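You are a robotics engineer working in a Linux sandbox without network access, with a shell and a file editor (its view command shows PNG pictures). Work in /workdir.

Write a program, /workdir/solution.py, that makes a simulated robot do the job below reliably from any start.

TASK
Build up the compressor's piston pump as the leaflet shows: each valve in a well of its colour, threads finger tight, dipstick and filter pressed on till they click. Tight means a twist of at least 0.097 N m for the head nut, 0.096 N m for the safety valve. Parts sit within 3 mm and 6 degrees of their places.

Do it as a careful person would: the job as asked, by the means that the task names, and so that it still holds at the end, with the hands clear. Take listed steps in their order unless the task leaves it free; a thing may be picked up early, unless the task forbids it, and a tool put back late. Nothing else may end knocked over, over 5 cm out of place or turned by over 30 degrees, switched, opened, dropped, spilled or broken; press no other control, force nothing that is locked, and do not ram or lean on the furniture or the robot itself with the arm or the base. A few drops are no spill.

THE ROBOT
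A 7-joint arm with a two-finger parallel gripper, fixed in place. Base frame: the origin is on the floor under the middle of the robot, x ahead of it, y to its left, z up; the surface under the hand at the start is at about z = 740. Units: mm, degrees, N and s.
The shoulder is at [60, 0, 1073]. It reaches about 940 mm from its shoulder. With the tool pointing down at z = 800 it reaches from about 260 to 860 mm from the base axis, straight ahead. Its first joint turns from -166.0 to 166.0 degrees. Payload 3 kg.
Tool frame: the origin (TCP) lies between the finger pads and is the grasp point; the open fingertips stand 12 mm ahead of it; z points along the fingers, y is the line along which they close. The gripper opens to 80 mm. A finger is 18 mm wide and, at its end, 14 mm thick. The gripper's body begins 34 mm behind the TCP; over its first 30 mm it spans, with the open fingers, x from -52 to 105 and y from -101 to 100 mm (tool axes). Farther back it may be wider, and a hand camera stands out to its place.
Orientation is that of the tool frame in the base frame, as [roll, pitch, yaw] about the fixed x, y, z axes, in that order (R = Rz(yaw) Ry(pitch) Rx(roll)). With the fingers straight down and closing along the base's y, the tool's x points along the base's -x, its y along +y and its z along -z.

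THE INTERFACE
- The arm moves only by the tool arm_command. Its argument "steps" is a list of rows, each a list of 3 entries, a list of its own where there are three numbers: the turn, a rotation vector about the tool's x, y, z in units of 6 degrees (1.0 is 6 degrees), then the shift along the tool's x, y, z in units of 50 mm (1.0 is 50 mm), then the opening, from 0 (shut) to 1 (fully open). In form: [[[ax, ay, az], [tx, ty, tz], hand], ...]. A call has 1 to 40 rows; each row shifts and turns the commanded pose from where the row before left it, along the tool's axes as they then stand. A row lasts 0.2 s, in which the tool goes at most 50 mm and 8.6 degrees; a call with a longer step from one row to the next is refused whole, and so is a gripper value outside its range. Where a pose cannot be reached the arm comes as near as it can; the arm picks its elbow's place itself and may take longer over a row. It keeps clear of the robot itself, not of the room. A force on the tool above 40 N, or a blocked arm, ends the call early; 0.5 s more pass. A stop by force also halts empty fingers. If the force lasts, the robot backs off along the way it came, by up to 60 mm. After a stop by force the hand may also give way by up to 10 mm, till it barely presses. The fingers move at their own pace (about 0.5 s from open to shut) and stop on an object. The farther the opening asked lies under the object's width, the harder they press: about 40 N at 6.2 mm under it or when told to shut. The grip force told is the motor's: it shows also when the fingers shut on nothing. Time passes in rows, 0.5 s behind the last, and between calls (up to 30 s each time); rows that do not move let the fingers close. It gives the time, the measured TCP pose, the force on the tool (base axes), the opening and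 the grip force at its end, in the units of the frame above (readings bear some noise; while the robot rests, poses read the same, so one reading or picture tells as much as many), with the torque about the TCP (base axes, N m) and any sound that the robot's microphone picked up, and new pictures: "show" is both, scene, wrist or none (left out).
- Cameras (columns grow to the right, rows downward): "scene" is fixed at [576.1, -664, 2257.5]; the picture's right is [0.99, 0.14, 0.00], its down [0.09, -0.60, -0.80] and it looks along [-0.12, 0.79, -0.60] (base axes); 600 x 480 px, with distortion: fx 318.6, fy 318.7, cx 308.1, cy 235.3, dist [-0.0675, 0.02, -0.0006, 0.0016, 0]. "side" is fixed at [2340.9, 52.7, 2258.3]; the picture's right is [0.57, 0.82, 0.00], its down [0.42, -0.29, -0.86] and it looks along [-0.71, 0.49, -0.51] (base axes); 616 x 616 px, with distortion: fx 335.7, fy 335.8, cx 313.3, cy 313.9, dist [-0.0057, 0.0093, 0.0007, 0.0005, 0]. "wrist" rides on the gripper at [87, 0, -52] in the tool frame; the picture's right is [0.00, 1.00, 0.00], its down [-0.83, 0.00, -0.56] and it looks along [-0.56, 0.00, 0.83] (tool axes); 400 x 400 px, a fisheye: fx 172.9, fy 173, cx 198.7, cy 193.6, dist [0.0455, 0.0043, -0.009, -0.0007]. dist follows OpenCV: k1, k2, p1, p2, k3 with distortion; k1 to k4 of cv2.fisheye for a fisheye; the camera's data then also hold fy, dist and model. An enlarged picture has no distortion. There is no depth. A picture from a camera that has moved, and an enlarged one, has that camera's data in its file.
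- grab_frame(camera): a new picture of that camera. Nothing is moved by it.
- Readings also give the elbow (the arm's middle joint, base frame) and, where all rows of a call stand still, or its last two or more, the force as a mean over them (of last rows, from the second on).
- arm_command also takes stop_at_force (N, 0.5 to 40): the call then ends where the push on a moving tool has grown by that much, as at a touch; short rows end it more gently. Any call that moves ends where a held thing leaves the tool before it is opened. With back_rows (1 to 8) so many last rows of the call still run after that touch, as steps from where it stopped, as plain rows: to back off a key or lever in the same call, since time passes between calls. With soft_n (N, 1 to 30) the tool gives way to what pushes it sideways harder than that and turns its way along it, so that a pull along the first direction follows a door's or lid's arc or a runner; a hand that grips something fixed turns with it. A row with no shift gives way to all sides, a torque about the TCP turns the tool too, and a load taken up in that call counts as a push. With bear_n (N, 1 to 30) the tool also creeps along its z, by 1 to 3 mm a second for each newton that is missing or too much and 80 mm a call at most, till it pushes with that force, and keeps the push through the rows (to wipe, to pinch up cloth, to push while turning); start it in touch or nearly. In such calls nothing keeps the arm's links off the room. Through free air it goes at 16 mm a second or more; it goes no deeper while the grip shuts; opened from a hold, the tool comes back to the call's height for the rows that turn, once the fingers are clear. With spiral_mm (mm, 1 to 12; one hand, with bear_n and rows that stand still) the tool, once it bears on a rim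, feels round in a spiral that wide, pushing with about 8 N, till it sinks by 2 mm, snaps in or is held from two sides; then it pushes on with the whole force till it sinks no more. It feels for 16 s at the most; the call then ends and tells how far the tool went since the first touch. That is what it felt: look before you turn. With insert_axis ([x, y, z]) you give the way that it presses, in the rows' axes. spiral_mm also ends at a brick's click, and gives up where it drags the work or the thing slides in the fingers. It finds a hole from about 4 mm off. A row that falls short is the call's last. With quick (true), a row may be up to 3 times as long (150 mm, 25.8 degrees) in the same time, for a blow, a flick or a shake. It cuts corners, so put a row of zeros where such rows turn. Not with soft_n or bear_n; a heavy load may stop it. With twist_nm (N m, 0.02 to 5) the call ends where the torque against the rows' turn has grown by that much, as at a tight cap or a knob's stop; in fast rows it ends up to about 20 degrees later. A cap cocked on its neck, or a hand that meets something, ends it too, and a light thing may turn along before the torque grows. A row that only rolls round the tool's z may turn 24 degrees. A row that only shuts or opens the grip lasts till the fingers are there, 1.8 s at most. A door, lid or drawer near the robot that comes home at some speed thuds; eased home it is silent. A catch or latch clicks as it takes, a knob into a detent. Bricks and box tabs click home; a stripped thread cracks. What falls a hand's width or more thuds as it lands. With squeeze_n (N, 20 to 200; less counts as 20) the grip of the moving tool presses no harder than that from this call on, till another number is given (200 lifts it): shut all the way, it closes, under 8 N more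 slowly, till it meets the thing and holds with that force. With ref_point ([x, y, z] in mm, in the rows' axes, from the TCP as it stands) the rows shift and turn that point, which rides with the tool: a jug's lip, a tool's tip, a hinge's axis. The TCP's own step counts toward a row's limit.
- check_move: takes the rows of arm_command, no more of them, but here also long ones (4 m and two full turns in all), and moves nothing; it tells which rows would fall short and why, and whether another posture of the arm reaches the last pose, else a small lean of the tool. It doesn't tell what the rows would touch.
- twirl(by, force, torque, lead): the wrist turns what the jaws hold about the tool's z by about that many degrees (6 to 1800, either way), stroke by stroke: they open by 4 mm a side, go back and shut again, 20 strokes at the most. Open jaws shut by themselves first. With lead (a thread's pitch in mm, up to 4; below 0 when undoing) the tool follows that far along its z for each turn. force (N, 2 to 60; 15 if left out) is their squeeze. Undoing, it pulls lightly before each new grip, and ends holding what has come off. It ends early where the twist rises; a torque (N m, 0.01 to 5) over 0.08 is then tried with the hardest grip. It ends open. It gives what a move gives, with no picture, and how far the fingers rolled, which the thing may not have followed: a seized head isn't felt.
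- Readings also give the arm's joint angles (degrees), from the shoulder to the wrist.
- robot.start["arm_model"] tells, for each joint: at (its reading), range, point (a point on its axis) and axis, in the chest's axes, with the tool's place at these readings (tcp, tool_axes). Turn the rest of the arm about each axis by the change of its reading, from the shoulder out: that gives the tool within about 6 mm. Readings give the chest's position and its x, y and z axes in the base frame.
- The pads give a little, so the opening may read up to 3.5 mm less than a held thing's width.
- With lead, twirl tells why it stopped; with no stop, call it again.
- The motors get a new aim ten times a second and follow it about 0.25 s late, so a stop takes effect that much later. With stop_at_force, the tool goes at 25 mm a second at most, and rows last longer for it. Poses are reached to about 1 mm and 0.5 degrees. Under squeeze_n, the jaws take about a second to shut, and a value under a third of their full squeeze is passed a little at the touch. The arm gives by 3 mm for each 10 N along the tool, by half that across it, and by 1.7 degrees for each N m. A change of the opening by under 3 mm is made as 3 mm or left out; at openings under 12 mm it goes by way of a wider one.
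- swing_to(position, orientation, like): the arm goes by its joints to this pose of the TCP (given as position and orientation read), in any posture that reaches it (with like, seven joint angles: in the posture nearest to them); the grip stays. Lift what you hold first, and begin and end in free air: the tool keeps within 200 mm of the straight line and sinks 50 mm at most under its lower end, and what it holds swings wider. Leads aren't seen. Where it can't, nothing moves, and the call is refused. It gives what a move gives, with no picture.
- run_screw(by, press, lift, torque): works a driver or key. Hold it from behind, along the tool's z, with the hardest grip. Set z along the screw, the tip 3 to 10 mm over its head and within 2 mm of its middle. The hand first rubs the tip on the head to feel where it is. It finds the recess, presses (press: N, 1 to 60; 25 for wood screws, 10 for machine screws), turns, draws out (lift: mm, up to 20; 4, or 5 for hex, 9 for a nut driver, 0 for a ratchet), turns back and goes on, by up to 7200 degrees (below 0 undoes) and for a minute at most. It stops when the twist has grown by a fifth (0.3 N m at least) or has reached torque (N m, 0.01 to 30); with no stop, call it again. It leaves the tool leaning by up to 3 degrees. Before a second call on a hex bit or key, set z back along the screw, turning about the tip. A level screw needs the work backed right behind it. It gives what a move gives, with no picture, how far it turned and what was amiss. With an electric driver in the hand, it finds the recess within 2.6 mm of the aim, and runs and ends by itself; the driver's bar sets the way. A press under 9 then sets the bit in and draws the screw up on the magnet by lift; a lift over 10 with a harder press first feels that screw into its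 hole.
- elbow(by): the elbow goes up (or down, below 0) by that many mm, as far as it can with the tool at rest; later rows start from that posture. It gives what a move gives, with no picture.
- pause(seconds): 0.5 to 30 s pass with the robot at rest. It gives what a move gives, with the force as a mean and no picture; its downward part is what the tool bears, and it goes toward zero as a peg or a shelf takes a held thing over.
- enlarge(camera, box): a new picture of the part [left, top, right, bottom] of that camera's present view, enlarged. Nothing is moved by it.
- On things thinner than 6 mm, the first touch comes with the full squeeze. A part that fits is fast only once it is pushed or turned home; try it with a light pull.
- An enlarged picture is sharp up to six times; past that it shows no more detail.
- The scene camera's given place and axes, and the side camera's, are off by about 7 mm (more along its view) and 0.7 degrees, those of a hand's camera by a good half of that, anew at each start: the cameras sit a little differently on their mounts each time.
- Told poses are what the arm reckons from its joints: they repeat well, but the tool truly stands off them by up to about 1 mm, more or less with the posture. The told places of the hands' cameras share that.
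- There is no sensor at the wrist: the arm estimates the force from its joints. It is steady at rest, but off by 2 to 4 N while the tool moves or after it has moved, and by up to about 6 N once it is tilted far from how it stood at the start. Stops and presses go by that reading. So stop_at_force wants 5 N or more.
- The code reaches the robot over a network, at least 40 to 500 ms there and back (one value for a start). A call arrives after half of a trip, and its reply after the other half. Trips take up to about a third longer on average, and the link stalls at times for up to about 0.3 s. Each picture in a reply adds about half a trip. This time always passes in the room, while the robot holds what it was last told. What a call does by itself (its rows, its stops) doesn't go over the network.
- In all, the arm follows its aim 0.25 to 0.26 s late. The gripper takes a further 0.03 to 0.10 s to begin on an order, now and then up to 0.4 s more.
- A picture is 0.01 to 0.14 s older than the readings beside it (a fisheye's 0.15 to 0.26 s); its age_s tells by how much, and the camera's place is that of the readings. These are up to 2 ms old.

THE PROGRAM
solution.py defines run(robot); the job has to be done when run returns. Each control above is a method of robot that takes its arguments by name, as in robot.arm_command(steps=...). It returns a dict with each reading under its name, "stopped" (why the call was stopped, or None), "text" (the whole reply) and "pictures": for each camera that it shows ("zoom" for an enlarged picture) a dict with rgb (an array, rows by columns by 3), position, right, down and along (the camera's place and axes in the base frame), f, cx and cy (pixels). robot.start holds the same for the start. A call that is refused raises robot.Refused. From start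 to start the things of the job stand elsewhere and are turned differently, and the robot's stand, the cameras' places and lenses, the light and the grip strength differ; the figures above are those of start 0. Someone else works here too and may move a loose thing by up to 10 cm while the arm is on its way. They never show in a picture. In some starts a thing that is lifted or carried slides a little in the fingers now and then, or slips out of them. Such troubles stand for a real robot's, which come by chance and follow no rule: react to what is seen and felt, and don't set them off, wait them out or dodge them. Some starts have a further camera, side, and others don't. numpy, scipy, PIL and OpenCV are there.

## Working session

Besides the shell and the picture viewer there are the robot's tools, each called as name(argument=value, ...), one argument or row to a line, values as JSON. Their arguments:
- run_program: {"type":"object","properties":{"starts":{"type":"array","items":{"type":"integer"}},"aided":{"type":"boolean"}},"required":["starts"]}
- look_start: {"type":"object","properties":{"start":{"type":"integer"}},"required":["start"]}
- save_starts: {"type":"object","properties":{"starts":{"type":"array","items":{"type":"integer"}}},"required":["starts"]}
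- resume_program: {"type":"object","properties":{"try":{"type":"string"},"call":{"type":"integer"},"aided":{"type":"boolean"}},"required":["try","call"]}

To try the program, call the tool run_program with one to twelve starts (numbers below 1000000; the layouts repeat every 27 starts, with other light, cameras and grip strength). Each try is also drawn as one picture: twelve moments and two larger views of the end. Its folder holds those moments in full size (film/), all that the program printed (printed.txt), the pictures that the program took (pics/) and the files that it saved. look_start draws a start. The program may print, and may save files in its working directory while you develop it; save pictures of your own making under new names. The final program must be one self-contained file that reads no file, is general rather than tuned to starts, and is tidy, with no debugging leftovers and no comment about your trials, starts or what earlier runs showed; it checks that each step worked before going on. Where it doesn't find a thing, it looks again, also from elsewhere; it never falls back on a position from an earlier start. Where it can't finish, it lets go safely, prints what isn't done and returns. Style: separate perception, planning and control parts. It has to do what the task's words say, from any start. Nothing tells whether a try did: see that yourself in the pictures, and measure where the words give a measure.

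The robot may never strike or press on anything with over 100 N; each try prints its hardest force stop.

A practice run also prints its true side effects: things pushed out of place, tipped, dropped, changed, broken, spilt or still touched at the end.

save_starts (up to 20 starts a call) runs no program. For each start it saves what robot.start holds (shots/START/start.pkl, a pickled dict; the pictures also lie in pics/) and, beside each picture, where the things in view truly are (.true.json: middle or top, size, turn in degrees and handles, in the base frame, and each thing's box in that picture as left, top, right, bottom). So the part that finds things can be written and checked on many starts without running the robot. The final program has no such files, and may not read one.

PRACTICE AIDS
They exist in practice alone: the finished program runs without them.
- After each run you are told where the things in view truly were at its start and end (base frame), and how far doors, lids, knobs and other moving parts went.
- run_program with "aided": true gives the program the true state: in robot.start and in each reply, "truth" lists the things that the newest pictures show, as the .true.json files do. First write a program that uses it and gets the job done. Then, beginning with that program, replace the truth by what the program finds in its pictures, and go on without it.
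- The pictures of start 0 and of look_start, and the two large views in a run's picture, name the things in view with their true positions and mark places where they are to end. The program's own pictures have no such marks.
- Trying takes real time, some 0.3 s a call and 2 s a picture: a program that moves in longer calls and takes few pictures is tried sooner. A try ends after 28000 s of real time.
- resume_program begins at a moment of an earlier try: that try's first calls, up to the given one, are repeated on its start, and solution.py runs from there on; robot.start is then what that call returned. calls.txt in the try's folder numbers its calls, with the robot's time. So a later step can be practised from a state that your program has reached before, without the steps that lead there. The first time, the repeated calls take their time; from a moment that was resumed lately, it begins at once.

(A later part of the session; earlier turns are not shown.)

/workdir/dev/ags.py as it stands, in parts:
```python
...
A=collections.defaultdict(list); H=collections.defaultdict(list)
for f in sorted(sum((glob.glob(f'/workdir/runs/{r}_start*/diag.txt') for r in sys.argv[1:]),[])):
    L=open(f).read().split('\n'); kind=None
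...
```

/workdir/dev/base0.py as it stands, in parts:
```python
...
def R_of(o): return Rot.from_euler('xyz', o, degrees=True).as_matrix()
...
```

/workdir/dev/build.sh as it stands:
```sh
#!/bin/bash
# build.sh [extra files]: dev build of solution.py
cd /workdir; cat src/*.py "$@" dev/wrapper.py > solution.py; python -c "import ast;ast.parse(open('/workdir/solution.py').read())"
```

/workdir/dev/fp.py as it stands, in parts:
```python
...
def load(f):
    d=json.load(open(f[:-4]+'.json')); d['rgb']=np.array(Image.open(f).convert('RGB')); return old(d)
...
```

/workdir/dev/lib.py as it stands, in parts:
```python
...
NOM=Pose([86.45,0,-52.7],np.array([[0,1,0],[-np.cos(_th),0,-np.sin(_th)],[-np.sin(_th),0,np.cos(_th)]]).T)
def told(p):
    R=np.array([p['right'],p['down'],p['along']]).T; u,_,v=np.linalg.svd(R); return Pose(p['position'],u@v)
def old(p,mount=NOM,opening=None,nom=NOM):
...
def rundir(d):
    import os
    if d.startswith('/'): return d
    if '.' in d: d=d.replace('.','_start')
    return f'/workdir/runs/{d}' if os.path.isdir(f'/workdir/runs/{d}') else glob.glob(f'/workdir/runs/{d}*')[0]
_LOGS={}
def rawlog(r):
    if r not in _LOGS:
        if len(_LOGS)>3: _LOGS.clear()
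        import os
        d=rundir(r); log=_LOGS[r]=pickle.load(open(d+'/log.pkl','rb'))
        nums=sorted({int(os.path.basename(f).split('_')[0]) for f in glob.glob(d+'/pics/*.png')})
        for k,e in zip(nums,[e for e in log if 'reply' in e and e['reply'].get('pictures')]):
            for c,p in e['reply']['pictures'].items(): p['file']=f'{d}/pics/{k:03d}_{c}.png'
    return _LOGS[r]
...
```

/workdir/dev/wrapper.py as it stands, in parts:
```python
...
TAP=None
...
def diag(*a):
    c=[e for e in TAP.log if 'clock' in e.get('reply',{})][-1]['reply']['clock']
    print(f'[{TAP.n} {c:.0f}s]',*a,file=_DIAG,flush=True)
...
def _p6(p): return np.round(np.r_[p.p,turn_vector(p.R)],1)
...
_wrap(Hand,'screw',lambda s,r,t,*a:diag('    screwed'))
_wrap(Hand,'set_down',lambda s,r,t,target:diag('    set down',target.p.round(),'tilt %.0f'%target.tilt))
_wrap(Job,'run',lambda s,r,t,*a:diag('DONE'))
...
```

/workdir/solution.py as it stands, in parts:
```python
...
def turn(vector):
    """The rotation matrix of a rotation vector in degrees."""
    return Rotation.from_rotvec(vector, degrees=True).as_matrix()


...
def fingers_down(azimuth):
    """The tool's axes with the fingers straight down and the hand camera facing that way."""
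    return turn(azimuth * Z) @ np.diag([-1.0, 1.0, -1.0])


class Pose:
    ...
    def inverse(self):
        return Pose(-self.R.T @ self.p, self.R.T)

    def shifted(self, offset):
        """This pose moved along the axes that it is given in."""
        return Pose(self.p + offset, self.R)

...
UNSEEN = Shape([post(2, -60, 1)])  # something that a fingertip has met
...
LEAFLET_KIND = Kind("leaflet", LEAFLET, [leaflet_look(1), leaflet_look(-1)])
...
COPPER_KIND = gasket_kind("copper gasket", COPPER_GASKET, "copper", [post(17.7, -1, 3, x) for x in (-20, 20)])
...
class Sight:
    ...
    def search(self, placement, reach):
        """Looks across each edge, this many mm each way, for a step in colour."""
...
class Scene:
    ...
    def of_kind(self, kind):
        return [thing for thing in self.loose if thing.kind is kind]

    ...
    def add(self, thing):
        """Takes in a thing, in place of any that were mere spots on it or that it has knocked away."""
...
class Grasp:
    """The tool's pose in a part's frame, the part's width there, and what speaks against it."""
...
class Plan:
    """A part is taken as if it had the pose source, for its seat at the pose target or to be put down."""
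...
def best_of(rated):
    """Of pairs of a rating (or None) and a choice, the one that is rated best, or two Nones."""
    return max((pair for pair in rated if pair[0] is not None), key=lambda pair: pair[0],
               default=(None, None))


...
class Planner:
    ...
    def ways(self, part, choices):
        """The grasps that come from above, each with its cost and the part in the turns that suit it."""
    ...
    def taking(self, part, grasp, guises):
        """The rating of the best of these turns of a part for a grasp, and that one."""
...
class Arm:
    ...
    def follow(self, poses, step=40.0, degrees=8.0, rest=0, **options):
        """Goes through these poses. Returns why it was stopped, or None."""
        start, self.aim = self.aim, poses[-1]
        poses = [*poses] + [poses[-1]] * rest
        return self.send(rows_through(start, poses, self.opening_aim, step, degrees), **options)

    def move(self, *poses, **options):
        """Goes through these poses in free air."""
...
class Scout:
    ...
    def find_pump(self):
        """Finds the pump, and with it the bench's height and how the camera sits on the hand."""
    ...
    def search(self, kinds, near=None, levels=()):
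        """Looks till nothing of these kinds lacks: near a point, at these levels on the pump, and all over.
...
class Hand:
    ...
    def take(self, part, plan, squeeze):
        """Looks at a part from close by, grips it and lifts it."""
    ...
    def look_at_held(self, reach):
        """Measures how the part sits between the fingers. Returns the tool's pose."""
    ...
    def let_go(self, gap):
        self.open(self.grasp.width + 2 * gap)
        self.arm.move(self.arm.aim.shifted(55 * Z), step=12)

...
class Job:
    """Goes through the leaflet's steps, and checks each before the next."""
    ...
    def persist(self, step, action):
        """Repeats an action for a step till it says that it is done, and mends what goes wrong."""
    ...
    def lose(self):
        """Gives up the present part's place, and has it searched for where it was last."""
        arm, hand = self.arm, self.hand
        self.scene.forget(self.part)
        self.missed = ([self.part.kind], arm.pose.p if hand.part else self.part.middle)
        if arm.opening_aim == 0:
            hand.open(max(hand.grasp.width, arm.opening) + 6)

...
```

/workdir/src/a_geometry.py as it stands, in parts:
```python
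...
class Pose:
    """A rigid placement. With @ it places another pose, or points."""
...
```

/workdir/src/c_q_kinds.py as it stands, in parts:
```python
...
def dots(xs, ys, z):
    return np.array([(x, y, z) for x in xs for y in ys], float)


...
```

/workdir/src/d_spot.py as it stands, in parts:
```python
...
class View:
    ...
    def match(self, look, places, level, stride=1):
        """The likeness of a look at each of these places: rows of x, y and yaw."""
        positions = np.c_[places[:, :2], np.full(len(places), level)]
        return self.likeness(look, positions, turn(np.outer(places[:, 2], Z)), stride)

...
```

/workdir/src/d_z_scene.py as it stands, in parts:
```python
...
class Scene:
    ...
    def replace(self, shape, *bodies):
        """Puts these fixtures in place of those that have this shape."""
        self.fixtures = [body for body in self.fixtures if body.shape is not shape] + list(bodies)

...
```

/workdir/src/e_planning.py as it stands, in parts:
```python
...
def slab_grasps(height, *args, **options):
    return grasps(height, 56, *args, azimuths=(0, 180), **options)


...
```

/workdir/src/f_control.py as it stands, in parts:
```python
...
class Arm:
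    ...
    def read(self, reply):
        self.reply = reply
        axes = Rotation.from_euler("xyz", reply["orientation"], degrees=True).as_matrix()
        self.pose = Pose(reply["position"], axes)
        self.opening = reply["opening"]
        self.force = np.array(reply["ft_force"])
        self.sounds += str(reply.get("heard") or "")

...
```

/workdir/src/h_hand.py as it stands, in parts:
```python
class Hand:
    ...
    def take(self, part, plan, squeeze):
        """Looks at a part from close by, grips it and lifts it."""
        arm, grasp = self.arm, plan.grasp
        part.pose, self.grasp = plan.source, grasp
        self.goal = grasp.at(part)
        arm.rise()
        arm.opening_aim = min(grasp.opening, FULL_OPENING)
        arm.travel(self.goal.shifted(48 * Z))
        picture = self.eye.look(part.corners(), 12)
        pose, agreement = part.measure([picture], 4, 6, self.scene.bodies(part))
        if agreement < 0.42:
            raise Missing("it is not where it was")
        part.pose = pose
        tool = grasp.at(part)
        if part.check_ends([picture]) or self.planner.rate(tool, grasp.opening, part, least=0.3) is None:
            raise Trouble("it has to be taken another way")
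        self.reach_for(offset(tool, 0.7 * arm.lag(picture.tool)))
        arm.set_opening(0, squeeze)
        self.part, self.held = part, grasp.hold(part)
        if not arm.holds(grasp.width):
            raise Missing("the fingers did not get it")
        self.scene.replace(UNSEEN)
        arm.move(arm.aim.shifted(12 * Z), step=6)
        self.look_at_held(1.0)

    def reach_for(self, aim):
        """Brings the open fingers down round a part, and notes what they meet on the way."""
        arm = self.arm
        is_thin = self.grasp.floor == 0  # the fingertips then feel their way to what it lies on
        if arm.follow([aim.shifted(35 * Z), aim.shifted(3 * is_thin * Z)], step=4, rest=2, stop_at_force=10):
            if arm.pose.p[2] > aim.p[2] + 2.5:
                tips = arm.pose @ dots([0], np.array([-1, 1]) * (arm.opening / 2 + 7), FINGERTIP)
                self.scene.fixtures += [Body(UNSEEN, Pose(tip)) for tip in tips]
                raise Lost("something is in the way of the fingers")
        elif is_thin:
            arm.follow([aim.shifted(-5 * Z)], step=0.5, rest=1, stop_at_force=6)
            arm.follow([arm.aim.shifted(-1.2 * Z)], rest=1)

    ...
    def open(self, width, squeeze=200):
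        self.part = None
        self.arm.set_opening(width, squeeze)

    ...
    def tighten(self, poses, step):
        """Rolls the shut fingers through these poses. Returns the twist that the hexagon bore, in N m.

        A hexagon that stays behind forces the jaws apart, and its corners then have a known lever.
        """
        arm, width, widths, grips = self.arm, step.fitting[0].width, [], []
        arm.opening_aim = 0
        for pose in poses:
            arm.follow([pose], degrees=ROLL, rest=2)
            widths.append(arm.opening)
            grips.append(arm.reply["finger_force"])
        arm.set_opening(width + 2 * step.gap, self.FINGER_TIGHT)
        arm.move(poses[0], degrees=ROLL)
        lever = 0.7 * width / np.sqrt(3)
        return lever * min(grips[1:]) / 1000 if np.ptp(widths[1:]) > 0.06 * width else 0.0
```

```bash
cd /workdir/dev; cat > thin.py <<'E'
"thin.py [glob]: every take of a gasket by feel"
from lib import *
import re,os
rows=[]
for d in sorted(glob.glob('/workdir/runs/'+(sys.argv[1] if len(sys.argv)>1 else '0[4-6]*'))):
    if not os.path.exists(d+'/diag.txt') or not os.path.exists(d+'/log.pkl'): continue
    L=open(d+'/diag.txt').read().splitlines(); log=None
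    for i,l in enumerate(L):
        m=re.match(r'\[(\d+) \d+s\] (\w+) GASKET (direct|MOVE) r (\d+) lean (\d+) \[(.*?)\].*roll (-?\d+).*floor 0.0',l)
        if not m: continue
        log=log or pickle.load(open(d+'/log.pkl','rb')); n=int(m[1])
        res='?'
        for l2 in L[i+1:]:
            if '!!' in l2: res=l2.split('!!')[1][:34]; break
            if 'in at' in l2 or 'set down' in l2: res='ok'; break
        k=next((k for k in range(n,min(n+14,len(log))) if log[k]['args'].get('stop_at_force')==6),None)
        if k is None or k+3>=len(log): continue
        def low(e):
            R=e['reply']; t=Pose(R['position'],R_of(R['orientation'])); c=t@dots((-9,9),(-28,28),12); return np.minimum(c[:2,2],c[2:,2])-740
        s=''
        for e in log[k-1:k+4]:
            R=e.get('reply',{})
            if 'position' in R: s+=' | %s F%3.0f %s'%(low(e).round(1),R['ft_force'][2],'S' if R['stopped'] else ' ')
        R=log[k+2]['reply']
        print(d.split('/')[-1].replace('_start','.'),m[2][0],'l%2s r%3s'%(m[5],m[7]),s,'op',R.get('opening'),R.get('finger_force'),res)
E
python thin.py | cut -c1-220
```

```text
040.11 H l33 r  0  | [3.5 3.6] F  1   | [0.7 0.8] F  2 S | [0.6 0.6] F  4   | [0.6 0.6] F  4   | [11.5 11.4] F -0   op 55.0 18.3  carry Lost('it slipped out of the
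040.11 H l33 r  0  | [3.6 3.6] F  1   | [0.6 0.6] F  1 S | [0.5 0.5] F  4   | [0.5 0.5] F  4   | [11.8 11.8] F  0   op 55.0 19.9  carry Lost('it slipped out of the
040.11 H l33 r  0  | [3.2 3.2] F  1   | [0.5 0.5] F  1 S | [0.4 0.4] F  4   | [0.4 0.4] F  4   | [11. 11.] F  2   op 55.0 17.3 ok
040.13 H l33 r  0  | [3.1 3.2] F -0   | [0.6 0.5] F -1 S | [0.5 0.4] F  2   | [0.5 0.4] F  1   | [11.2 11.1] F -1   op 55.0 17.8 ok
041.19 H l33 r  0  | [3.5 3.5] F -3   | [0.3 0.3] F -3 S | [0.3 0.3] F  1   | [0.3 0.3] F  1   | [11.3 11.3] F -3   op 55.1 16.6 ok
043.14 H l 5 r  0  | [3. 3.] F -1   | [0.6 0.6] F  0 S | [0.6 0.6] F  2   | [0.6 0.6] F  4   | [11.1 11.1] F -1   op 55.1 17.6 ok
043.14 H l 0 r  0  | [3.3 3.1] F -1   | [1.  0.8] F  1 S | [0.8 0.8] F  2   | [0.8 0.8] F  3   | [11.4 11.4] F -1   op 55.1 17.4 ok
043.17 C l20 r  0  | [2.5 3. ] F  0   | [-0.5 -0.1] F  1 S | [-0.6 -0.3] F  3   | [-0.6 -0.1] F  3   | [ 9.5 10.2] F -1   op 55.2 18.3 ok
043.24 C l20 r  0  | [3.3 3.6] F  1   | [0.4 0.5] F  1 S | [0.3 0.3] F  3   | [0.4 0.4] F  2   | [11.1 11.1] F -3   op 55.4 17.5  carry Lost('it slipped out of the
043.24 C l20 r  0  | [2.7 2.8] F -2   | [0.6 0.7] F  0 S | [0.5 0.5] F  3   | [0.5 0.5] F  4   | [11.  11.1] F -0   op 55.4 17.1 ok
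043.3 C l33 r  0  | [18.7  7.2] F -1   | [16.2  4.7] F -2 S | [16.   4.7] F  1   | [15.4  3.7] F -4   | [15.8  4.2] F -2   op 0.0 0.2  take Missing('the fingers did not
043.3 C l33 r  0  | [18.1  6.8] F -1   | [15.7  4.6] F -0 S | [15.6  4.5] F  2   | [14.5  3.2] F -2   | [15.1  4. ] F  1   op 0.0 0.1  take Missing('the fingers did not
043.3 C l33 r  0  | [18.5  7. ] F  1   | [15.7  4.2] F -1 S | [15.1  4.1] F  3   | [14.7  3.6] F  0   | [15.  4.] F  0   op 0.0 0.0  take Missing('the fingers did not
043.3 C l33 r  0  | [18.3  6.8] F -2   | [16.1  4.6] F -1 S | [15.8  4.5] F  2   | [14.6  3.1] F -1   | [15.6  4.1] F  1   op 0.0 0.1  take Missing('the fingers did not
043.3 C l33 r  0  | [18.6  7.3] F -2   | [15.6  4.5] F -0 S | [15.4  4.3] F  2   | [14.6  3.5] F -2   | [15.   3.9] F  0   op 0.0 28.6  take Missing('the fingers did not
043.6 H l30 r  0  | [3.6 3.6] F -0   | [-0.2 -0.2] F -0 S | [-0.2 -0.1] F  2   | [-0.2 -0.1] F  2   | [10.3 10.3] F -1   op 55.2 20.8 ok
043.6 H l33 r  0  | [3.6 3.6] F  2   | [0.1 0.1] F  1 S | [0.1 0.2] F  3   | [0.1 0.1] F  3   | [10.3 10.4] F  2   op 55.2 20.5 ok
043.8 H l33 r  0  | [3.3 3.3] F  1   | [0.1 0.1] F  1 S | [0.1 0.1] F  4   | [0.1 0.1] F  4   | [10.5 10.5] F -2   op 55.0 17.9 ok
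045.27 H l33 r  0  | [3.  2.9] F  0   | [-0.1 -0.1] F  2 S | [-0.2 -0.2] F  4   | [0.2 0.2] F  4   | [10.9 10.9] F -1   op 55.1 18.1 ok
045.28 H l33 r  0  | [3.2 3.1] F  1   | [0.6 0.5] F  1 S | [0.6 0.5] F  3   | [0.6 0.5] F  3   | [11.2 11.1] F  1   op 55.0 20.1  insert Trouble('it does not go in
045.28 H l33 r  0  | [3.7 3.7] F  1   | [0.7 0.7] F  2 S | [0.7 0.6] F  4   | [0.7 0.6] F  4   | [11.5 11.4] F -0   op 55.1 19.6 ok
045.32 C l 0 r  0  | [3.  2.8] F -1   | [0.8 0.6] F -0 S | [0.6 0.6] F  2   | [0.5 0.5] F  2   | [11.2 11.2] F -5   op 55.7 19.6 ok
045.38 C l33 r  0  | [3.7 3.4] F  1   | [0.2 0.2] F  1 S | [0.1 0.1] F  3   | [0.1 0.1] F  2   | [10.7 10.7] F -0   op 55.4 18.0  insert Lost('it slipped out of th
045.38 H l45 r  0  | [3.5 3.5] F  0   | [0. 0.] F  0 S | [-0.1 -0.1] F  3   | [-0. -0.] F  4   | [10.7 10.7] F -2   op 55.1 17.5 ok
045.38 H l33 r  0  | [3.  3.5] F -1   | [0. 0.] F  0 S | [-0.1 -0.1] F  2   | [0.  0.1] F  3   | [10.9 11. ] F  0   op 55.1 17.7 ok
045.39 C l 0 r  0  | [3.  2.8] F  1   | [0.6 0.4] F  1 S | [0.4 0.4] F  3   | [0.4 0.4] F  4   | [10.7 10.7] F -1   op 55.6 20.3 ok
045.39 C l 0 r  0  | [3.8 4. ] F  1   | [0.2 0.2] F  1 S | [0.2 0.2] F  3   | [0.2 0.2] F  3   | [11.1 11.1] F -1   op 55.8 17.0 ok
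046.34 C l 0 r  0  | [2.7 2.5] F  1   | [0.6 0.5] F  1 S | [0.5 0.5] F  4   | [0.5 0.5] F  6   | [11.4 11.4] F -1   op 55.8 20.2 ok
046.34 H l33 r 15  | [4.7 3.3] F -1   | [2.  0.6] F  1 S | [1.9 0.6] F  3   | [2.3 0.9] F  1 S | [2.  0.7] F  0   op 6.2 0.1  take Lost('it slipped out of the 
046.34 H l33 r  0  | [2.6 2.5] F -0   | [0.5 0.4] F  0 S | [0.3 0.3] F  2   | [0.2 0.2] F  3   | [11.2 11.2] F -0   op 55.0 17.2 ok
046.41 H l33 r  0  | [2.4 2.4] F  1   | [0.2 0.2] F  2 S | [0.2 0.2] F  4   | [0.2 0.2] F  4   | [10.4 10.4] F -2   op 55.0 16.8 ok
046.44 C l33 r-15  | [5.9 4.2] F  2   | [2.3 0.6] F  2 S | [2.1 0.6] F  4   | [1.8 0.5] F  4   | [12.4 10.7] F  2 S op 54.0 15.7  take Lost('it slipped out of the 
046.44 C l33 r-10  | [5.7 4.8] F -0   | [1.4 0.5] F  1 S | [1.1 0.4] F  3   | [1.5 0.4] F  4   | [12.3 11. ] F -1 S op 54.8 16.2  take Lost('it slipped out of the 
046.44 C l33 r  0  | [2.3 2.2] F  0   | [0.3 0.2] F  1 S | [0.2 0.2] F  4   | [0.2 0.2] F  4   | [11.3 11.3] F -1   op 55.5 16.4  insert Lost('it slipped out of th
046.50 C l33 r  0  | [2.7 3. ] F  2   | [0.4 0.7] F  2 S | [0.3 0.5] F  5   | [0.4 0.4] F  5   | [11.4 11.4] F -2   op 55.7 17.1  insert Lost('it slipped out of th
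049.41 H l33 r  0  | [3.8 3.8] F  1   | [0.3 0.3] F  2 S | [0.3 0.3] F  4   | [0.3 0.3] F  4   | [11. 11.] F -2   op 55.0 16.3 ok
049.51 C l33 r  0  | [3.2 3.5] F -0   | [0.3 0.6] F  0 S | [0.2 0.3] F  3   | [0.2 0.3] F  1   | [10.7 10.8] F -1 S op 55.4 16.4  take Lost('it slipped out of the 
049.51 C l33 r  0  | [2.8 3.2] F  1   | [0.1 0.2] F  1 S | [-0.   0.1] F  3   | [0.1 0.1] F  3   | [10.4 10.4] F -2   op 55.6 15.9  insert Lost('it slipped out of th
049.53 H l 0 r  0  | [3.2 2.7] F  0   | [-0.4 -0.5] F  2 S | [-0.4 -0.5] F  3   | [-0.5 -0.6] F  2   | [10.1 10. ] F -3   op 55.0 20.1 ok
049.55 H l15 r  0  | [3.  2.8] F -0   | [0.7 0.5] F  1 S | [0.5 0.4] F  4   | [0.4 0.4] F  3   | [11.6 11.6] F -3   op 55.1 18.8 ok
049.55 H l33 r  0  | [3.5 3.3] F -1   | [0.6 0.4] F  0 S | [0.5 0.3] F  2   | [0.4 0.3] F  2   | [11.4 11.2] F -3   op 54.9 17.9 ok
049.59 C l 0 r  0  | [3.2 3.2] F  1   | [0.2 0.2] F -0 S | [0.1 0.1] F  3   | [0.2 0.2] F  2   | [10.7 10.7] F -1   op 55.8 19.9 ok
049.59 H l33 r  0  | [2.8 2.8] F  1   | [-0.1 -0.1] F  0 S | [-0.1 -0. ] F  2   | [-0.1 -0. ] F  3   | [10.5 10.6] F -1   op 55.1 17.1  carry Lost('it slipped out of the
049.59 H l33 r  5  | [3.6 6.5] F  0   | [0.7 3.4] F  0 S | [0.8 3.7] F  2   | [0.3 3.2] F  2   | [10.9 14. ] F -1   op 55.1 19.3 ok
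049.60 C l33 r  0  | [2.7 2.8] F  1   | [-0.   0.1] F  1 S | [0. 0.] F  3   | [0. 0.] F  3   | [10.9 10.9] F -1   op 55.4 21.1 ok
049.60 C l33 r  0  | [1.6 1.6] F -2   | [0. 0.] F -2 S | [0. 0.] F  0   | [0. 0.] F  0   | [10.2 10.2] F -3   op 55.7 16.9 ok
049.62 C l 0 r  0  | [3. 3.] F  0   | [0.4 0.4] F  2 S | [0.4 0.4] F  4   | [0.4 0.4] F  1   | [10.6 10.6] F -2   op 55.7 17.8 ok
049.62 C l 0 r  0  | [2.9 3.1] F  2   | [0.4 0.4] F  2 S | [0.5 0.4] F  4   | [0.5 0.4] F  3   | [11.2 11.1] F -2   op 55.7 17.6 ok
049.63 C l40 r  0  | [3.1 3.1] F  0   | [0.2 0.2] F  1 S | [0.2 0.2] F  3   | [0.2 0.2] F  4   | [10.9 10.9] F -2   op 55.2 16.4  carry Lost('it slipped out of the
049.63 C l40 r  0  | [2.9 2.9] F -0   | [0.1 0.1] F -1 S | [0.1 0.1] F  2   | [0.1 0.1] F  3   | [10.7 10.8] F -2   op 55.2 17.2  carry Lost('it slipped out of the
049.63 C l25 r  0  | [3.4 3.3] F  0   | [0.4 0.3] F  1 S | [0.4 0.4] F  3   | [0.5 0.4] F  3   | [11.5 11.2] F -2   op 55.2 17.3  carry Lost('it slipped out of the
049.63 C l20 r  0  | [2.2 2.3] F  0   | [0.4 0.5] F  0 S | [0.3 0.3] F  3   | [0.3 0.3] F  4   | [11.1 11.1] F -1   op 55.4 17.6  carry Lost('it slipped out of the
049.63 C l10 r  0  | [3.9 3.8] F  0   | [0.3 0.3] F  0 S | [0.3 0.3] F  3   | [0.3 0.3] F  3   | [10.8 10.8] F -0   op 55.7 18.3  carry Lost('it slipped out of the
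056.213 H l33 r  0  | [3.1 3.1] F  5   | [0.2 0.2] F  5 S | [0.2 0.2] F  7   | [0.2 0.2] F  7   | [10.8 10.8] F  3   op 55.1 16.9 ok
065.242 H l33 r  0  | [2.2 2.2] F  1   | [0.4 0.4] F  1 S | [0.5 0.4] F  3   | [0.5 0.4] F  3   | [10.7 10.6] F -2   op 55.1 17.2 ok
```

```bash
cd /workdir; cat runs/064_start249/printed.txt | cut -c1-600 | head -20; grep -l "arm_model" dev/*.py; grep -n "arm_model" dev/*.py | cut -c1-250; ls shots | tr '\n' ' '; cat src/d_z_scene.py | sed -n 1,199p
```

```text
clock: 297.1
position: [498.5, 494.4, 817.9]
orientation: [30.6, -90.0, -58.7]
ft_force: [-2.8, -1.8, 3.9]
ft_torque: [-0.09, -0.39, 0.3]
opening: 13.0
finger_force: 34.0
joint angles: [17.4, 83.2, 27.1, 48.3, 44.5, 106.0, 52.9]
elbow: [356.1, 132.9, 1038.2]
joints allow a turn about the tool's z of: [70.0, -270.0]
the wrist leant on something, up to 28 N
chest position: [-0.4, -0.1, 1072.9]
chest axes: [[1.0, 0.0, 0.0003], [0.0, 1.0, 0.0002], [-0.0003, -0.0002, 1.0]]
stops so far: 1
stopped in row 1: the arm was blocked (hand on something outside); the commanded pose is now the measured one
[{'name': 'pump dipstick', 'centre': [493.0, 497.0, 799.0], 'size': [20.0, 20.0, 76.0], 'yaw': -17.0, 'tilt': 1, 'foot_top_z': [761.0, 837.0]}]
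dev/mkscenes.py
dev/xa.py
dev/mkscenes.py:10:    if sc and sum(n not in('drilled block',) for n,_,_ in sc['things'])>=18: out[s]=dict(sc,start={k:log[0]['reply'][k] for k in('arm_model','chest position','chest axes')},run=d)
dev/xa.py:4:    robot.start.setdefault('arm_model',{'at': [67.57, -7.33, 0.05, 114.39, -0.01, 72.97, 67.59], 'range': [[-164.0, 164.0], [-99.0, 99.0], [-164.0, 164.0], [6.0, 174.0], [-164.0, 164.0], [-33.0, 179.0], [-209.0, 119.0]], 'point': [[60.0, 
0 1 10 100 101 102 103 104 105 106 107 108 109 11 110 111 112 113 114 115 116 117 118 119 12 13 14 15 16 17 18 19 2 20 21 213 218 22 23 24 240 25 26 27 28 29 3 30 31 32 33 34 35 36 37 38 39 4 40 41 42 43 44 45 46 47 48 49 5 50 51 52 53 54 55 56 57 58 59 6 60 61 62 63 64 65 66 67 68 69 7 70 71 72 73 74 75 76 77 78 79 8 80 81 82 83 84 85 86 87 88 89 9 90 91 92 93 94 95 96 97 98 99 

@dataclass(eq=False)
class Thing(Body):
    kind: Kind

    def measure(self, pictures, reach, yaw, others, tilt=0.0):
        """Fits the thing's edges, on the level unless it may tilt. Returns pose and agreement."""
        if self.kind.period == ROUND and abs(self.pose.R[2, 2]) > 0.99:
            yaw = 0
        return locate(self, pictures, (reach, reach, tilt / 3, tilt, tilt, yaw), others, Pose(self.middle))

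    def check_ends(self, pictures):
        """Turns a nut's pose over if close pictures show that its countersink is at the other end."""
        over, votes = Pose(10 * Z, turn(180 * X)), []
        for picture in pictures if self.kind is NUT_KIND else ():
            pose = refine(Body(NUT_OUTSIDE, self.pose), [picture], (0.5, 0.5, 0.5, 3, 3, 3))[0]
            for end, is_underside in ((pose, True), (pose @ over, False)):
                if unit(end.p - picture.camera.p) @ end.R[:, 2] > 0.55:
                    pixels = picture.project(end @ np.array([circle(4.7, 0), circle(5.4, 0)]))
                    inner, outer = np.log(sample(picture.smooth, pixels) + 20)
                    votes.append(is_underside != (np.median(np.abs(inner - outer).mean(1)) > 0.13))
        is_wrong = sum(votes) > len(votes) / 2
        if is_wrong:
            self.pose = self.pose @ over
        return is_wrong


def make_out(kind, looks, views, level, near, scene):
    """How well a further thing of this kind fits these views near a point, and the thing as it fits best.

    In one view it is taken to rest at the level; in several it may also lean, or lie higher.
    """
    pictures, rated = [view.picture for view in views], []

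    def rate(look, guess, tilt):
        thing, spin = Thing(kind.shape, guess, kind), 30 if look.period == 60 else max(5, 300 / look.size)
        thing.pose, agreement = thing.measure(pictures, 3, spin, scene.bodies(), tilt)
        is_possible = thing.middle[2] > level - 4.5 and not scene.rules_out(thing)
        return is_possible * agreement * likeness_in(views, look, thing.pose) * (0.9 if tilt else 1), thing, look

    for look, view in itertools.product(looks, views):
        def is_open(points):
            return (apart(points, near) < look.size / 2 + 20) & scene.may_show(kind, points, view.picture.camera.p)
        yaws = range(0, 360, 45 if look.size < 25 else 180) if look.period == 360 else [0]
        for _, seen in view.spot(look, level, 1, is_open):
            frame = seen @ look.resting.inverse()
            guesses = [frame @ Pose.level((0, 0, 0), yaw) @ look.resting for yaw in yaws]
            resting = [rate(look, guess, 0) for guess in guesses]
            rated += resting
            if len(views) > 1:
                best = sorted(zip(resting, guesses), key=lambda pair: -pair[0][0])[:2]
                rated += [rate(look, settle(views, look, guess), 6) for _, guess in best]
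    for _ in range(2 if rated and len(views) > 1 else 0):
        _, thing, look = max(rated, key=lambda entry: entry[0])
        rated.append(rate(look, thing.pose, 12))
    return max(rated, key=lambda entry: entry[0], default=(0.0, None))[:2]


def make_out_tumbled(kind, pictures, near, scene):
    """Like make_out, but by its edges alone, for a round thing that may lie any way up."""
    rated, middle = [], (kind.shape.low + kind.shape.high) / 2
    for tilt in (0, 20, 75, 100, 125, 155, 180):
        for azimuth in np.linspace(0, 360, 1 + int(10 * np.sin(np.radians(tilt))), endpoint=False):
            thing = Thing(kind.shape, Pose(near, turn(tilt * heading(azimuth))) @ Pose(-middle), kind)
            thing.pose, agreement = thing.measure(pictures, 3, 0, scene.bodies(), 14)
            rated.append((0.0 if scene.rules_out(thing) else agreement - 0.2, thing))
    return max(rated, key=lambda pair: pair[0])


def block_under(valve, view, level):
    """The drilled block in which a safety valve stands, turned as a view shows it."""
    places = dots([valve.pose.p[0]], [valve.pose.p[1]], 0) + np.outer(range(0, 360, 6), Z)
    scores, rated = view.match(BLOCK_LOOK, places, level), []
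    for place in places[np.argsort(-scores)[:8]]:
        guess = Body(BLOCK, Pose.level((*place[:2], level), place[2]))
        pose, agreement = refine(guess, [view.picture], (2, 2, 0, 0, 0, 3), [valve])
        rated.append((agreement * likeness_in([view], BLOCK_LOOK, pose), pose))
    return Body(BLOCK, max(rated, key=lambda pair: pair[0])[1])


class Scene:
    """What is known to be where. Its maps have the robot in their middle."""

    CELL, SIZE = 2.5, 1000

    def __init__(self):
        self.level = 740.0  # the bench's top
        self.colour = None  # the bench's colour
        self.bench = np.zeros((self.SIZE, self.SIZE), np.uint8)  # where the bench has been seen
        self.pump = None
        self.fixtures = [Body(Shape([post(115, 0, 1200)]), Pose(SHOULDER * (1, 1, 0)))]
        self.loose, self.fitted = [], []
        self.strayed = set()  # the kinds of which a thing has fallen or been moved

    def bodies(self, without=None):
        return [body for body in self.fixtures + self.loose + self.fitted if body is not without]

    def of_kind(self, kind):
        return [thing for thing in self.loose if thing.kind is kind]

    def lacks(self, kind):
        return sum(thing.kind is kind for thing in self.loose + self.fitted) < kind.count

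    def covers(self, points, eye, without=None):
        """Tells for each point whether a known body stands there, or between it and the eye."""
        return np.any([body.hides(points, eye) for body in self.bodies(without)], axis=0)

    def may_show(self, kind, points, eye):
        """Tells for each point whether a further thing of this kind could be seen there from the eye."""
        behind = points + 10 * unit(points - eye)
        twins = [twin.hides(behind, eye) for twin in self.loose + self.fitted if twin.kind is kind]
        return ~np.any([self.covers(points + 3 * Z, eye), *twins], axis=0)

    def knows(self, thing, eye):
        """Whether a known thing of the same kind is in line with this one, as seen from the eye."""
        ray = unit(eye - thing.middle)
        return any(other.kind is thing.kind and np.linalg.norm(np.cross(other.middle - thing.middle, ray)) < 9
                   for other in self.loose + self.fitted)

    def rules_out(self, thing):
        """Whether a thing would be within the pump's body or its valve plate, or is a known one."""
        middle = np.r_[thing.middle[:2], max(thing.middle[2], self.level + 3)]
        return (middle[2] < self.pump.pose.p[2] and self.pump.distance(middle[None])[0] < 0
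                or any(part.distance(middle[None])[0] < -0.7 for part in self.fitted if part.kind is PLATE_KIND)
                or self.knows(thing, middle + Z))

    def displaced_by(self, thing):
        return [other for other in self.loose if thing.distance(other.middle[None])[0] < 0]

    def add(self, thing):
        """Takes in a thing, in place of any that were mere spots on it or that it has knocked away."""
        for other in self.displaced_by(thing):
            self.loose.remove(other)
            if thing.kind in self.strayed:
                self.strayed.add(other.kind)
        self.loose.append(thing)
        if thing.kind in GASKET_KINDS and thing.pose.tilt < 3 and abs(thing.bottom - self.level - 14) < 3:
            self.fixtures.append(Body(GASKET_REST, thing.pose))

    def forget(self, thing):
        self.loose.remove(thing)
        self.strayed.add(thing.kind)

    def replace(self, shape, *bodies):
        """Puts these fixtures in place of those that have this shape."""
        self.fixtures = [body for body in self.fixtures if body.shape is not shape] + list(bodies)

    def room(self, points, enough, without=None):
        """The least distance from any body to any of these points, up to what is enough."""
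        low, high = points.min(0) - enough, points.max(0) + enough
        return min((body.room(points, enough) for body in self.bodies(without)
                    if np.linalg.norm(body.pose.p - np.clip(body.pose.p, low, high)) < body.shape.radius),
                   default=enough)

    def cells(self, points):
        return points[:, :2] / self.CELL + self.SIZE / 2

    def map_bench(self, view):
        pixels = view.picture.centre + dots((-90, 90), (-90, 90), 0)[:, :2]
        cells = self.cells(view.picture.on_level(pixels, self.level))
        warp = cv2.getPerspectiveTransform(np.float32(pixels), np.float32(cells))
        bare = cv2.erode(np.uint8(view.bare), np.ones((5, 5)))
        self.bench |= cv2.warpPerspective(bare, warp, self.bench.shape, flags=cv2.INTER_NEAREST)


class Relief:
    """Maps of a scene: how high things stand, each made wider by a margin, and the free bench."""

    def __init__(self, scene, without, margin=0.0):
        self.scene, self.heights = scene, np.full(scene.bench.shape, scene.level, np.float32)
        outlines = [body.pose @ solid.skin(8 if solid.is_round else np.inf)
                    for body in scene.bodies(without) for solid in body.shape.solids]
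        for points in sorted(outlines, key=lambda points: points[:, 2].max()):
            hull = cv2.convexHull(np.int32(np.round(scene.cells(points))))
            cv2.fillConvexPoly(self.heights, hull, points[:, 2].max())
        is_empty = self.heights < scene.level + 0.5
        bench = cv2.morphologyEx(scene.bench | ~is_empty, cv2.MORPH_CLOSE, np.ones((35, 35)))
        self.inland, self.free = (cv2.distanceTransform(area, cv2.DIST_L2, 3) * scene.CELL
                                  for area in (bench, bench * is_empty))
        width = 2 * round(margin / scene.CELL) + 1
        self.heights = cv2.dilate(self.heights, cv2.getStructuringElement(cv2.MORPH_ELLIPSE, (width, width)))

    def read(self, table, points):
        columns, rows = np.int32(np.clip(np.round(self.scene.cells(points)), 0, self.scene.SIZE - 1)).T
        return table[rows, columns]

    def room(self, points):
        """How far the bare bench extends round each point."""
        return self.read(self.free, points)

    def risk(self, points):
        """A measure of how likely a part that falls at each point is to hit something or to leave the bench."""
        return (np.clip(1 - self.room(points) / 70, 0, 1)
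                + np.clip(1 - self.read(self.inland, points) / 230, 0, 1))

    def depth(self, points):
        """How far these points have to be lifted till all are clear."""
        return np.max(self.read(self.heights, points) - points[:, 2])
```

save_starts(
  starts=[253],
)

```text
shots/253: start.pkl, pics/000_scene.true.json, pics/000_wrist.true.json, pics/000_side.true.json
```

```bash
cd /workdir; python - <<'E'
import pickle,numpy as np
s=pickle.load(open('shots/253/start.pkl','rb'))
def L(o):
    if isinstance(o,dict): return {k:L(v) for k,v in o.items()}
    if isinstance(o,(list,tuple)): return [L(v) for v in o]
    return o.tolist() if hasattr(o,'tolist') else o
open('dev/am253.py','w').write('\n_AM='+repr(L(s['arm_model']))+'\n')
E
cat > dev/xj.py <<'E'

# ---- dev experiment: takes of a gasket off the bare bench ----
def _run(robot):
    robot.start.setdefault('arm_model',_AM)
    robot.start['pictures']=robot.grab_frame(camera='wrist')['pictures']
    J=Job(robot); arm,hand,sc=J.arm,J.hand,J.scene; step=J.steps[0]
    near=arm.pose.p*(1,1,0)+740*Z
    J.scout.find_pump(); sc.strayed.add(COPPER_KIND); J.scout.search([COPPER_KIND],near,[])
    t0=_time.time()
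    for lean,sq in [(33,20),(0,20),(-33,20),(0,20),(33,20),(0,20),(0,32),(33,32),(15,20),(0,20),(-33,20),(0,32),(0,20),(33,20),(0,20)]:
        if _time.time()-t0>330: break
        if not sc.of_kind(COPPER_KIND): J.scout.search([COPPER_KIND],near,[])
        part=J.part=sc.of_kind(COPPER_KIND)[0]; near=part.middle
        gs=[Grasp(Pose((0,0,0),fingers_down(az)@turn(lean*Y)),56,0,0,0,0,0) for az in(0,180)]
        r,pl=best_of((t,Plan(g,gu.pose)) for c,g,gus in J.planner.ways(part,gs) for t,gu in [J.planner.taking(part,g,gus)] if t is not None)
        if pl is None: print(lean,sq,'no plan'); continue
        n0=TAP.n; stage='take'
        try:
            hand.take(part,pl,sq); h0=hand.held; op=arm.opening; stage='shake'
            a=arm.aim; up=a.shifted(70*Z); tw=lambda d:Pose(up.p+(d/2,0,0),turn(d*Z)@up.R)
            arm.move(up,tw(35),tw(-35),up,a,step=20,degrees=8.5)
            hand.look_at_held(1.0); d=_p6(h0.inverse()@hand.held); stage='down'
            arm.follow([a.shifted(-10.5*Z)],step=2,rest=1); hand.let_go(5.5)
            print(lean,sq,'OK op',op,'held',_p6(pl.grasp.pose@h0),'moved',d,n0)
        except Trouble as e:
            print(lean,sq,'FAIL in',stage,e,n0)
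            if isinstance(e,Lost) and stage=='take' and 'where' not in str(e): hand.open(62); arm.move(arm.aim.shifted(40*Z))
            else: J.lose()
E
dev/build.sh; cat dev/am253.py dev/xj.py >> solution.py; sed -n 108,126p runs/066_start253/calls.txt | tr '\n' ';'
```

```text
108 162.6 s enlarge;109 163.6 s check_move;110 165.6 s arm_command;111 167.0 s arm_command;112 169.4 s arm_command;113 170.9 s arm_command;114 172.9 s swing_to;115 173.0 s enlarge;116 173.3 s enlarge;117 174.3 s enlarge;118 177.8 s swing_to;119 186.8 s arm_command;120 186.9 s enlarge;121 189.2 s arm_command;122 192.1 s swing_to;123 201.1 s arm_command;124 201.2 s enlarge;125 213.2 s arm_command;126 215.8 s swing_to;
```

resume_program(
  try="066_start253",
  call=128,
  aided=true,
)

```text
start 253: the program ran to its end; ended at 282 s after 43 calls; force stops 0; side effects: none; picture: runs/068_start253/film.png
truly, at the start (base frame, mm): copper gasket middle [45.0, 535.0, 755.0], turned -52.0 degrees; valve plate middle [208.0, 713.0, 745.0], turned -19.0 degrees; delivery valve middle [252.0, 425.0, 747.0], turned 12.0 degrees; delivery valve middle [501.0, 166.0, 747.0], turned -165.0 degrees; intake valve middle [450.0, 97.0, 747.0], turned -143.0 degrees; intake valve middle [293.0, 391.0, 747.0], turned 115.0 degrees; head gasket middle [121.0, 594.0, 755.0], turned -52.0 degrees; cylinder head middle [434.0, 275.0, 767.0], turned -100.0 degrees; pleated element middle [680.0, 198.0, 751.0], turned 39.0 degrees; head nut middle [205.0, 477.0, 745.0], turned 33.0 degrees; head nut middle [457.0, 148.0, 745.0], turned 67.0 degrees; head nut middle [213.0, 530.0, 745.0], turned 63.0 degrees; pump dipstick middle [21.0, 735.0, 750.0], turned -69.0 degrees; safety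 valve middle [94.0, 823.0, 793.0], turned -59.0 degrees; filter base middle [518.0, 492.0, 749.0], turned -145.0 degrees; filter cover middle [651.0, 303.0, 754.0], turned 164.0 degrees
truly, at the end (base frame, mm): copper gasket middle [95.0, 528.0, 754.0], turned -51.0 degrees; valve plate middle [208.0, 713.0, 745.0], turned -19.0 degrees; delivery valve middle [252.0, 425.0, 747.0], turned 12.0 degrees; delivery valve middle [501.0, 166.0, 747.0], turned -165.0 degrees; intake valve middle [450.0, 97.0, 747.0], turned -143.0 degrees; intake valve middle [293.0, 391.0, 747.0], turned 115.0 degrees; head gasket middle [121.0, 594.0, 755.0], turned -52.0 degrees; cylinder head middle [434.0, 275.0, 767.0], turned -100.0 degrees; pleated element middle [680.0, 198.0, 751.0], turned 39.0 degrees; head nut middle [205.0, 477.0, 745.0], turned 33.0 degrees; head nut middle [457.0, 148.0, 745.0], turned 67.0 degrees; head nut middle [-45.0, 661.0, 745.0], turned -148.0 degrees; pump dipstick middle [21.0, 735.0, 750.0], turned -69.0 degrees; safety valve middle [94.0, 823.0, 793.0], turned -59.0 degrees; filter base middle [602.0, 395.0, 749.0], turned -101.0 degrees; filter cover middle [651.0, 303.0, 754.0], turned 164.0 degrees
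33 20 no plan
0 20 no plan
-33 20 no plan
0 20 no plan
33 20 no plan
0 20 no plan
0 32 no plan
33 32 no plan
15 20 no plan
0 20 no plan
-33 20 no plan
0 32 no plan
0 20 no plan
33 20 no plan
0 20 no plan
cpu 14 s, 43 calls
```

resume_program(
  try="066_start253",
  call=159,
  aided=true,
)

```text
start 253: the program ran to its end; ended at 756 s after 231 calls; force stops 0; side effects: none; picture: runs/069_start253/film.png
truly, at the start (base frame, mm): copper gasket middle [45.0, 535.0, 755.0], turned -52.0 degrees; valve plate middle [208.0, 713.0, 745.0], turned -19.0 degrees; delivery valve middle [252.0, 425.0, 747.0], turned 12.0 degrees; delivery valve middle [501.0, 166.0, 747.0], turned -165.0 degrees; intake valve middle [450.0, 97.0, 747.0], turned -143.0 degrees; intake valve middle [293.0, 391.0, 747.0], turned 115.0 degrees; head gasket middle [121.0, 594.0, 755.0], turned -52.0 degrees; cylinder head middle [434.0, 275.0, 767.0], turned -100.0 degrees; pleated element middle [680.0, 198.0, 751.0], turned 39.0 degrees; head nut middle [205.0, 477.0, 745.0], turned 33.0 degrees; head nut middle [457.0, 148.0, 745.0], turned 67.0 degrees; head nut middle [213.0, 530.0, 745.0], turned 63.0 degrees; pump dipstick middle [21.0, 735.0, 750.0], turned -69.0 degrees; safety valve middle [94.0, 823.0, 793.0], turned -59.0 degrees; filter base middle [518.0, 492.0, 749.0], turned -145.0 degrees; filter cover middle [651.0, 303.0, 754.0], turned 164.0 degrees
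truly, at the end (base frame, mm): copper gasket middle [551.0, 249.0, 741.0], turned -97.0 degrees; valve plate middle [208.0, 713.0, 745.0], turned -19.0 degrees; delivery valve middle [252.0, 425.0, 747.0], turned 12.0 degrees; delivery valve middle [501.0, 166.0, 747.0], turned -165.0 degrees; intake valve middle [450.0, 97.0, 747.0], turned -143.0 degrees; intake valve middle [293.0, 391.0, 747.0], turned 115.0 degrees; head gasket middle [121.0, 594.0, 755.0], turned -52.0 degrees; cylinder head middle [434.0, 275.0, 767.0], turned -100.0 degrees; pleated element middle [680.0, 198.0, 751.0], turned 39.0 degrees; head nut middle [457.0, 148.0, 745.0], turned 67.0 degrees; pump dipstick middle [21.0, 735.0, 750.0], turned -69.0 degrees; filter base middle [602.0, 395.0, 749.0], turned -101.0 degrees; filter cover middle [651.0, 303.0, 754.0], turned 164.0 degrees
33 20 OK op 55.5 held [  0.7  -0.1 -14.9  -0.3   0.2  -0. ] moved [-0.  -0.1 -0.1 -0.2 -0.1 -0. ] 53
0 20 OK op 55.8 held [  0.6   0.1 -12.1   0.1   0.    0.2] moved [-0. -0. -0.  0.  0.  0.] 68
-33 20 OK op 55.5 held [  0.3   0.1 -14.8   0.   -0.3  -0.2] moved [-0.1  0.  -0.   0.  -0.  -0. ] 83
0 20 OK op 55.8 held [  0.3   0.1 -12.    0.1  -0.1  -0.1] moved [ 0. -0.  0. -0.  0.  0.] 98
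33 20 OK op 55.5 held [ -0.2  -0.1 -14.9  -0.3   0.4   0.1] moved [-0.   0.   0.  -0.3 -0.  -0. ] 113
0 20 OK op 55.8 held [  0.2   0.1 -12.    0.1  -0.   -0.1] moved [ 0.   0.  -0.  -0.1  0.   0. ] 128
0 32 OK op 55.5 held [ -0.5   0.1 -12.    0.3   0.   -0. ] moved [-0. -0.  0.  0.  0.  0.] 143
33 32 FAIL in shake it slipped out of the fingers 158
15 20 OK op 55.2 held [ -0.6   0.1 -14.    0.2   0.6  -0.2] moved [ 0.  -0.  -0.  -0.   0.2  0. ] 186
0 20 OK op 55.8 held [  0.2   0.1 -12.1   0.2   0.   -0.1] moved [ 0.   0.   0.  -0.1  0.  -0. ] 201
-33 20 OK op 55.5 held [  0.6   0.1 -14.8   0.1  -0.2  -0.3] moved [-0.1  0.1 -0.   0.   0.  -0.1] 216
cpu 28 s, 231 calls
```

```bash
cd /workdir/dev; cat > j1.py <<'E'
from lib import *
import json
for n in (190,217,243,268,293,318,343,367,395,401,422,450,473,479):
    d=json.load(open(f'/workdir/runs/066_start253/pics/{n:03d}_zoom.json')); t=told(d)@NOM.inverse()
    print(n,t.p.round(1),'roll %.1f'%np.degrees(np.arcsin(t.R[2,1])),'lean %.0f'%np.degrees(np.arcsin(t.R[2,0])))
E
python j1.py; python thin.py '069*' | head; grep -n "floors=(0,)" -B3 -A3 ../src/e_planning.py | head -20
```

```text
190 [546.5 255.8 804.1] roll -0.4 lean -33
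217 [546.8 255.4 804. ] roll -0.1 lean -33
243 [546.5 257.6 803.9] roll -0.1 lean -33
268 [543.7 257.3 803.9] roll -0.2 lean -33
293 [541.5 259.1 804. ] roll 0.0 lean -33
318 [542.  257.7 804. ] roll -0.0 lean -33
343 [542.5 259.3 804.1] roll -0.1 lean -33
367 [539.5 250.5 804.2] roll -0.5 lean -33
395 [531.2 343.3 803.7] roll 0.1 lean 20
401 [531.2 344.  765.7] roll -0.1 lean 20
422 [531.9 346.5 803.3] roll -0.3 lean 20
450 [517.7 431.4 804.5] roll -0.5 lean -32
473 [531.9 435.2 803.4] roll -0.1 lean -33
479 [531.7 435.5 766.4] roll -0.1 lean -33
204-    """The leaflet's steps in their order."""
205-    slight, steep, any_lean = range(0, 50, 5), range(36, 145, 9), range(0, 181, 6)
206-    gasket = [*slab_grasps(7, (0, 10, 20, 30), (0, 10, 20), (0, 4), floors=(-6,)),
207:              *slab_grasps(0, (33,), (0, 8), (0, 5, 10, 15), floors=(0,), cost=4),
208:              *slab_grasps(0, (0, 20), (0, 8), floors=(0,), cost=16)]
209-    astray = gasket + slab_grasps(7, slight, (0, 25, 50), floors=(-6, 0), cost=16)
210-    dipstick = [*grasps(20, 14, steep), *grasps(2, 20, steep, floors=(2, 7.5), cost=2),
211-                *grasps(-23, 3.7, steep, floors=(3,), cost=5)]
```

```bash
cd /workdir; cp -r src src_old14; python - <<'E'
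p='src/e_planning.py'; s=open(p).read()
old="""              *slab_grasps(0, (33,), (0, 8), (0, 5, 10, 15), floors=(0,), cost=4),
              *slab_grasps(0, (0, 20), (0, 8), floors=(0,), cost=16)]
"""
new="""              *slab_grasps(0, shifts=(0, 8), floors=(0,), cost=12),
              *slab_grasps(0, (33,), floors=(0,), cost=8),  # the fingertips' corners hold only its middle well
              *slab_grasps(0, (20,), (0, 8), floors=(0,), cost=22),
              *slab_grasps(0, (33,), (0, 8), (0, 5, 10, 15), floors=(0,), cost=18)]
"""
assert old in s; open(p,'w').write(s.replace(old,new))
p='src/h_hand.py'; s=open(p).read()
old="""        self.scene.replace(UNSEEN)
        arm.move(arm.aim.shifted(12 * Z), step=6)
        self.look_at_held(1.0)
"""
new="""        self.scene.replace(UNSEEN)
        self.lift()

    def lift(self):
        \"\"\"Lifts the gripped part a little. A grasp that loses it at once is less trusted from then on.\"\"\"
        try:
            self.arm.move(self.arm.aim.shifted(12 * Z), step=6)
            self.look_at_held(1.0)
        except Lost:
            self.planner.letdowns.append(self.goal)
            raise
"""
assert old in s; open(p,'w').write(s.replace(old,new))
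E
cat > dev/xk.py <<'E'

# ---- dev experiment: the gasket's step alone ----
def _run(robot):
    robot.start.setdefault('arm_model',_AM)
    robot.start['pictures']=robot.grab_frame(camera='wrist')['pictures']
    J=Job(robot); near=J.arm.pose.p*(1,1,0)+740*Z; J.ROUNDS=6
    J.scout.find_pump(); J.scene.strayed.add(COPPER_KIND); J.scout.search([COPPER_KIND,LEAFLET_KIND],near,[])
    J.persist(J.steps[0],J.fit); print('fitted')
E
dev/build.sh; cat dev/am253.py dev/xk.py >> solution.py; diff -r src src_old14
```

```text
diff -r src/e_planning.py src_old14/e_planning.py
207,210c207,208
<               *slab_grasps(0, shifts=(0, 8), floors=(0,), cost=12),
<               *slab_grasps(0, (33,), floors=(0,), cost=8),  # the fingertips' corners hold only its middle well
<               *slab_grasps(0, (20,), (0, 8), floors=(0,), cost=22),
<               *slab_grasps(0, (33,), (0, 8), (0, 5, 10, 15), floors=(0,), cost=18)]
---
>               *slab_grasps(0, (33,), (0, 8), (0, 5, 10, 15), floors=(0,), cost=4),
>               *slab_grasps(0, (0, 20), (0, 8), floors=(0,), cost=16)]
diff -r src/h_hand.py src_old14/h_hand.py
38,47c38,39
<         self.lift()
< 
<     def lift(self):
<         """Lifts the gripped part a little. A grasp that loses it at once is less trusted from then on."""
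<         try:
<             self.arm.move(self.arm.aim.shifted(12 * Z), step=6)
<             self.look_at_held(1.0)
<         except Lost:
<             self.planner.letdowns.append(self.goal)
<             raise
---
>         arm.move(arm.aim.shifted(12 * Z), step=6)
>         self.look_at_held(1.0)
```

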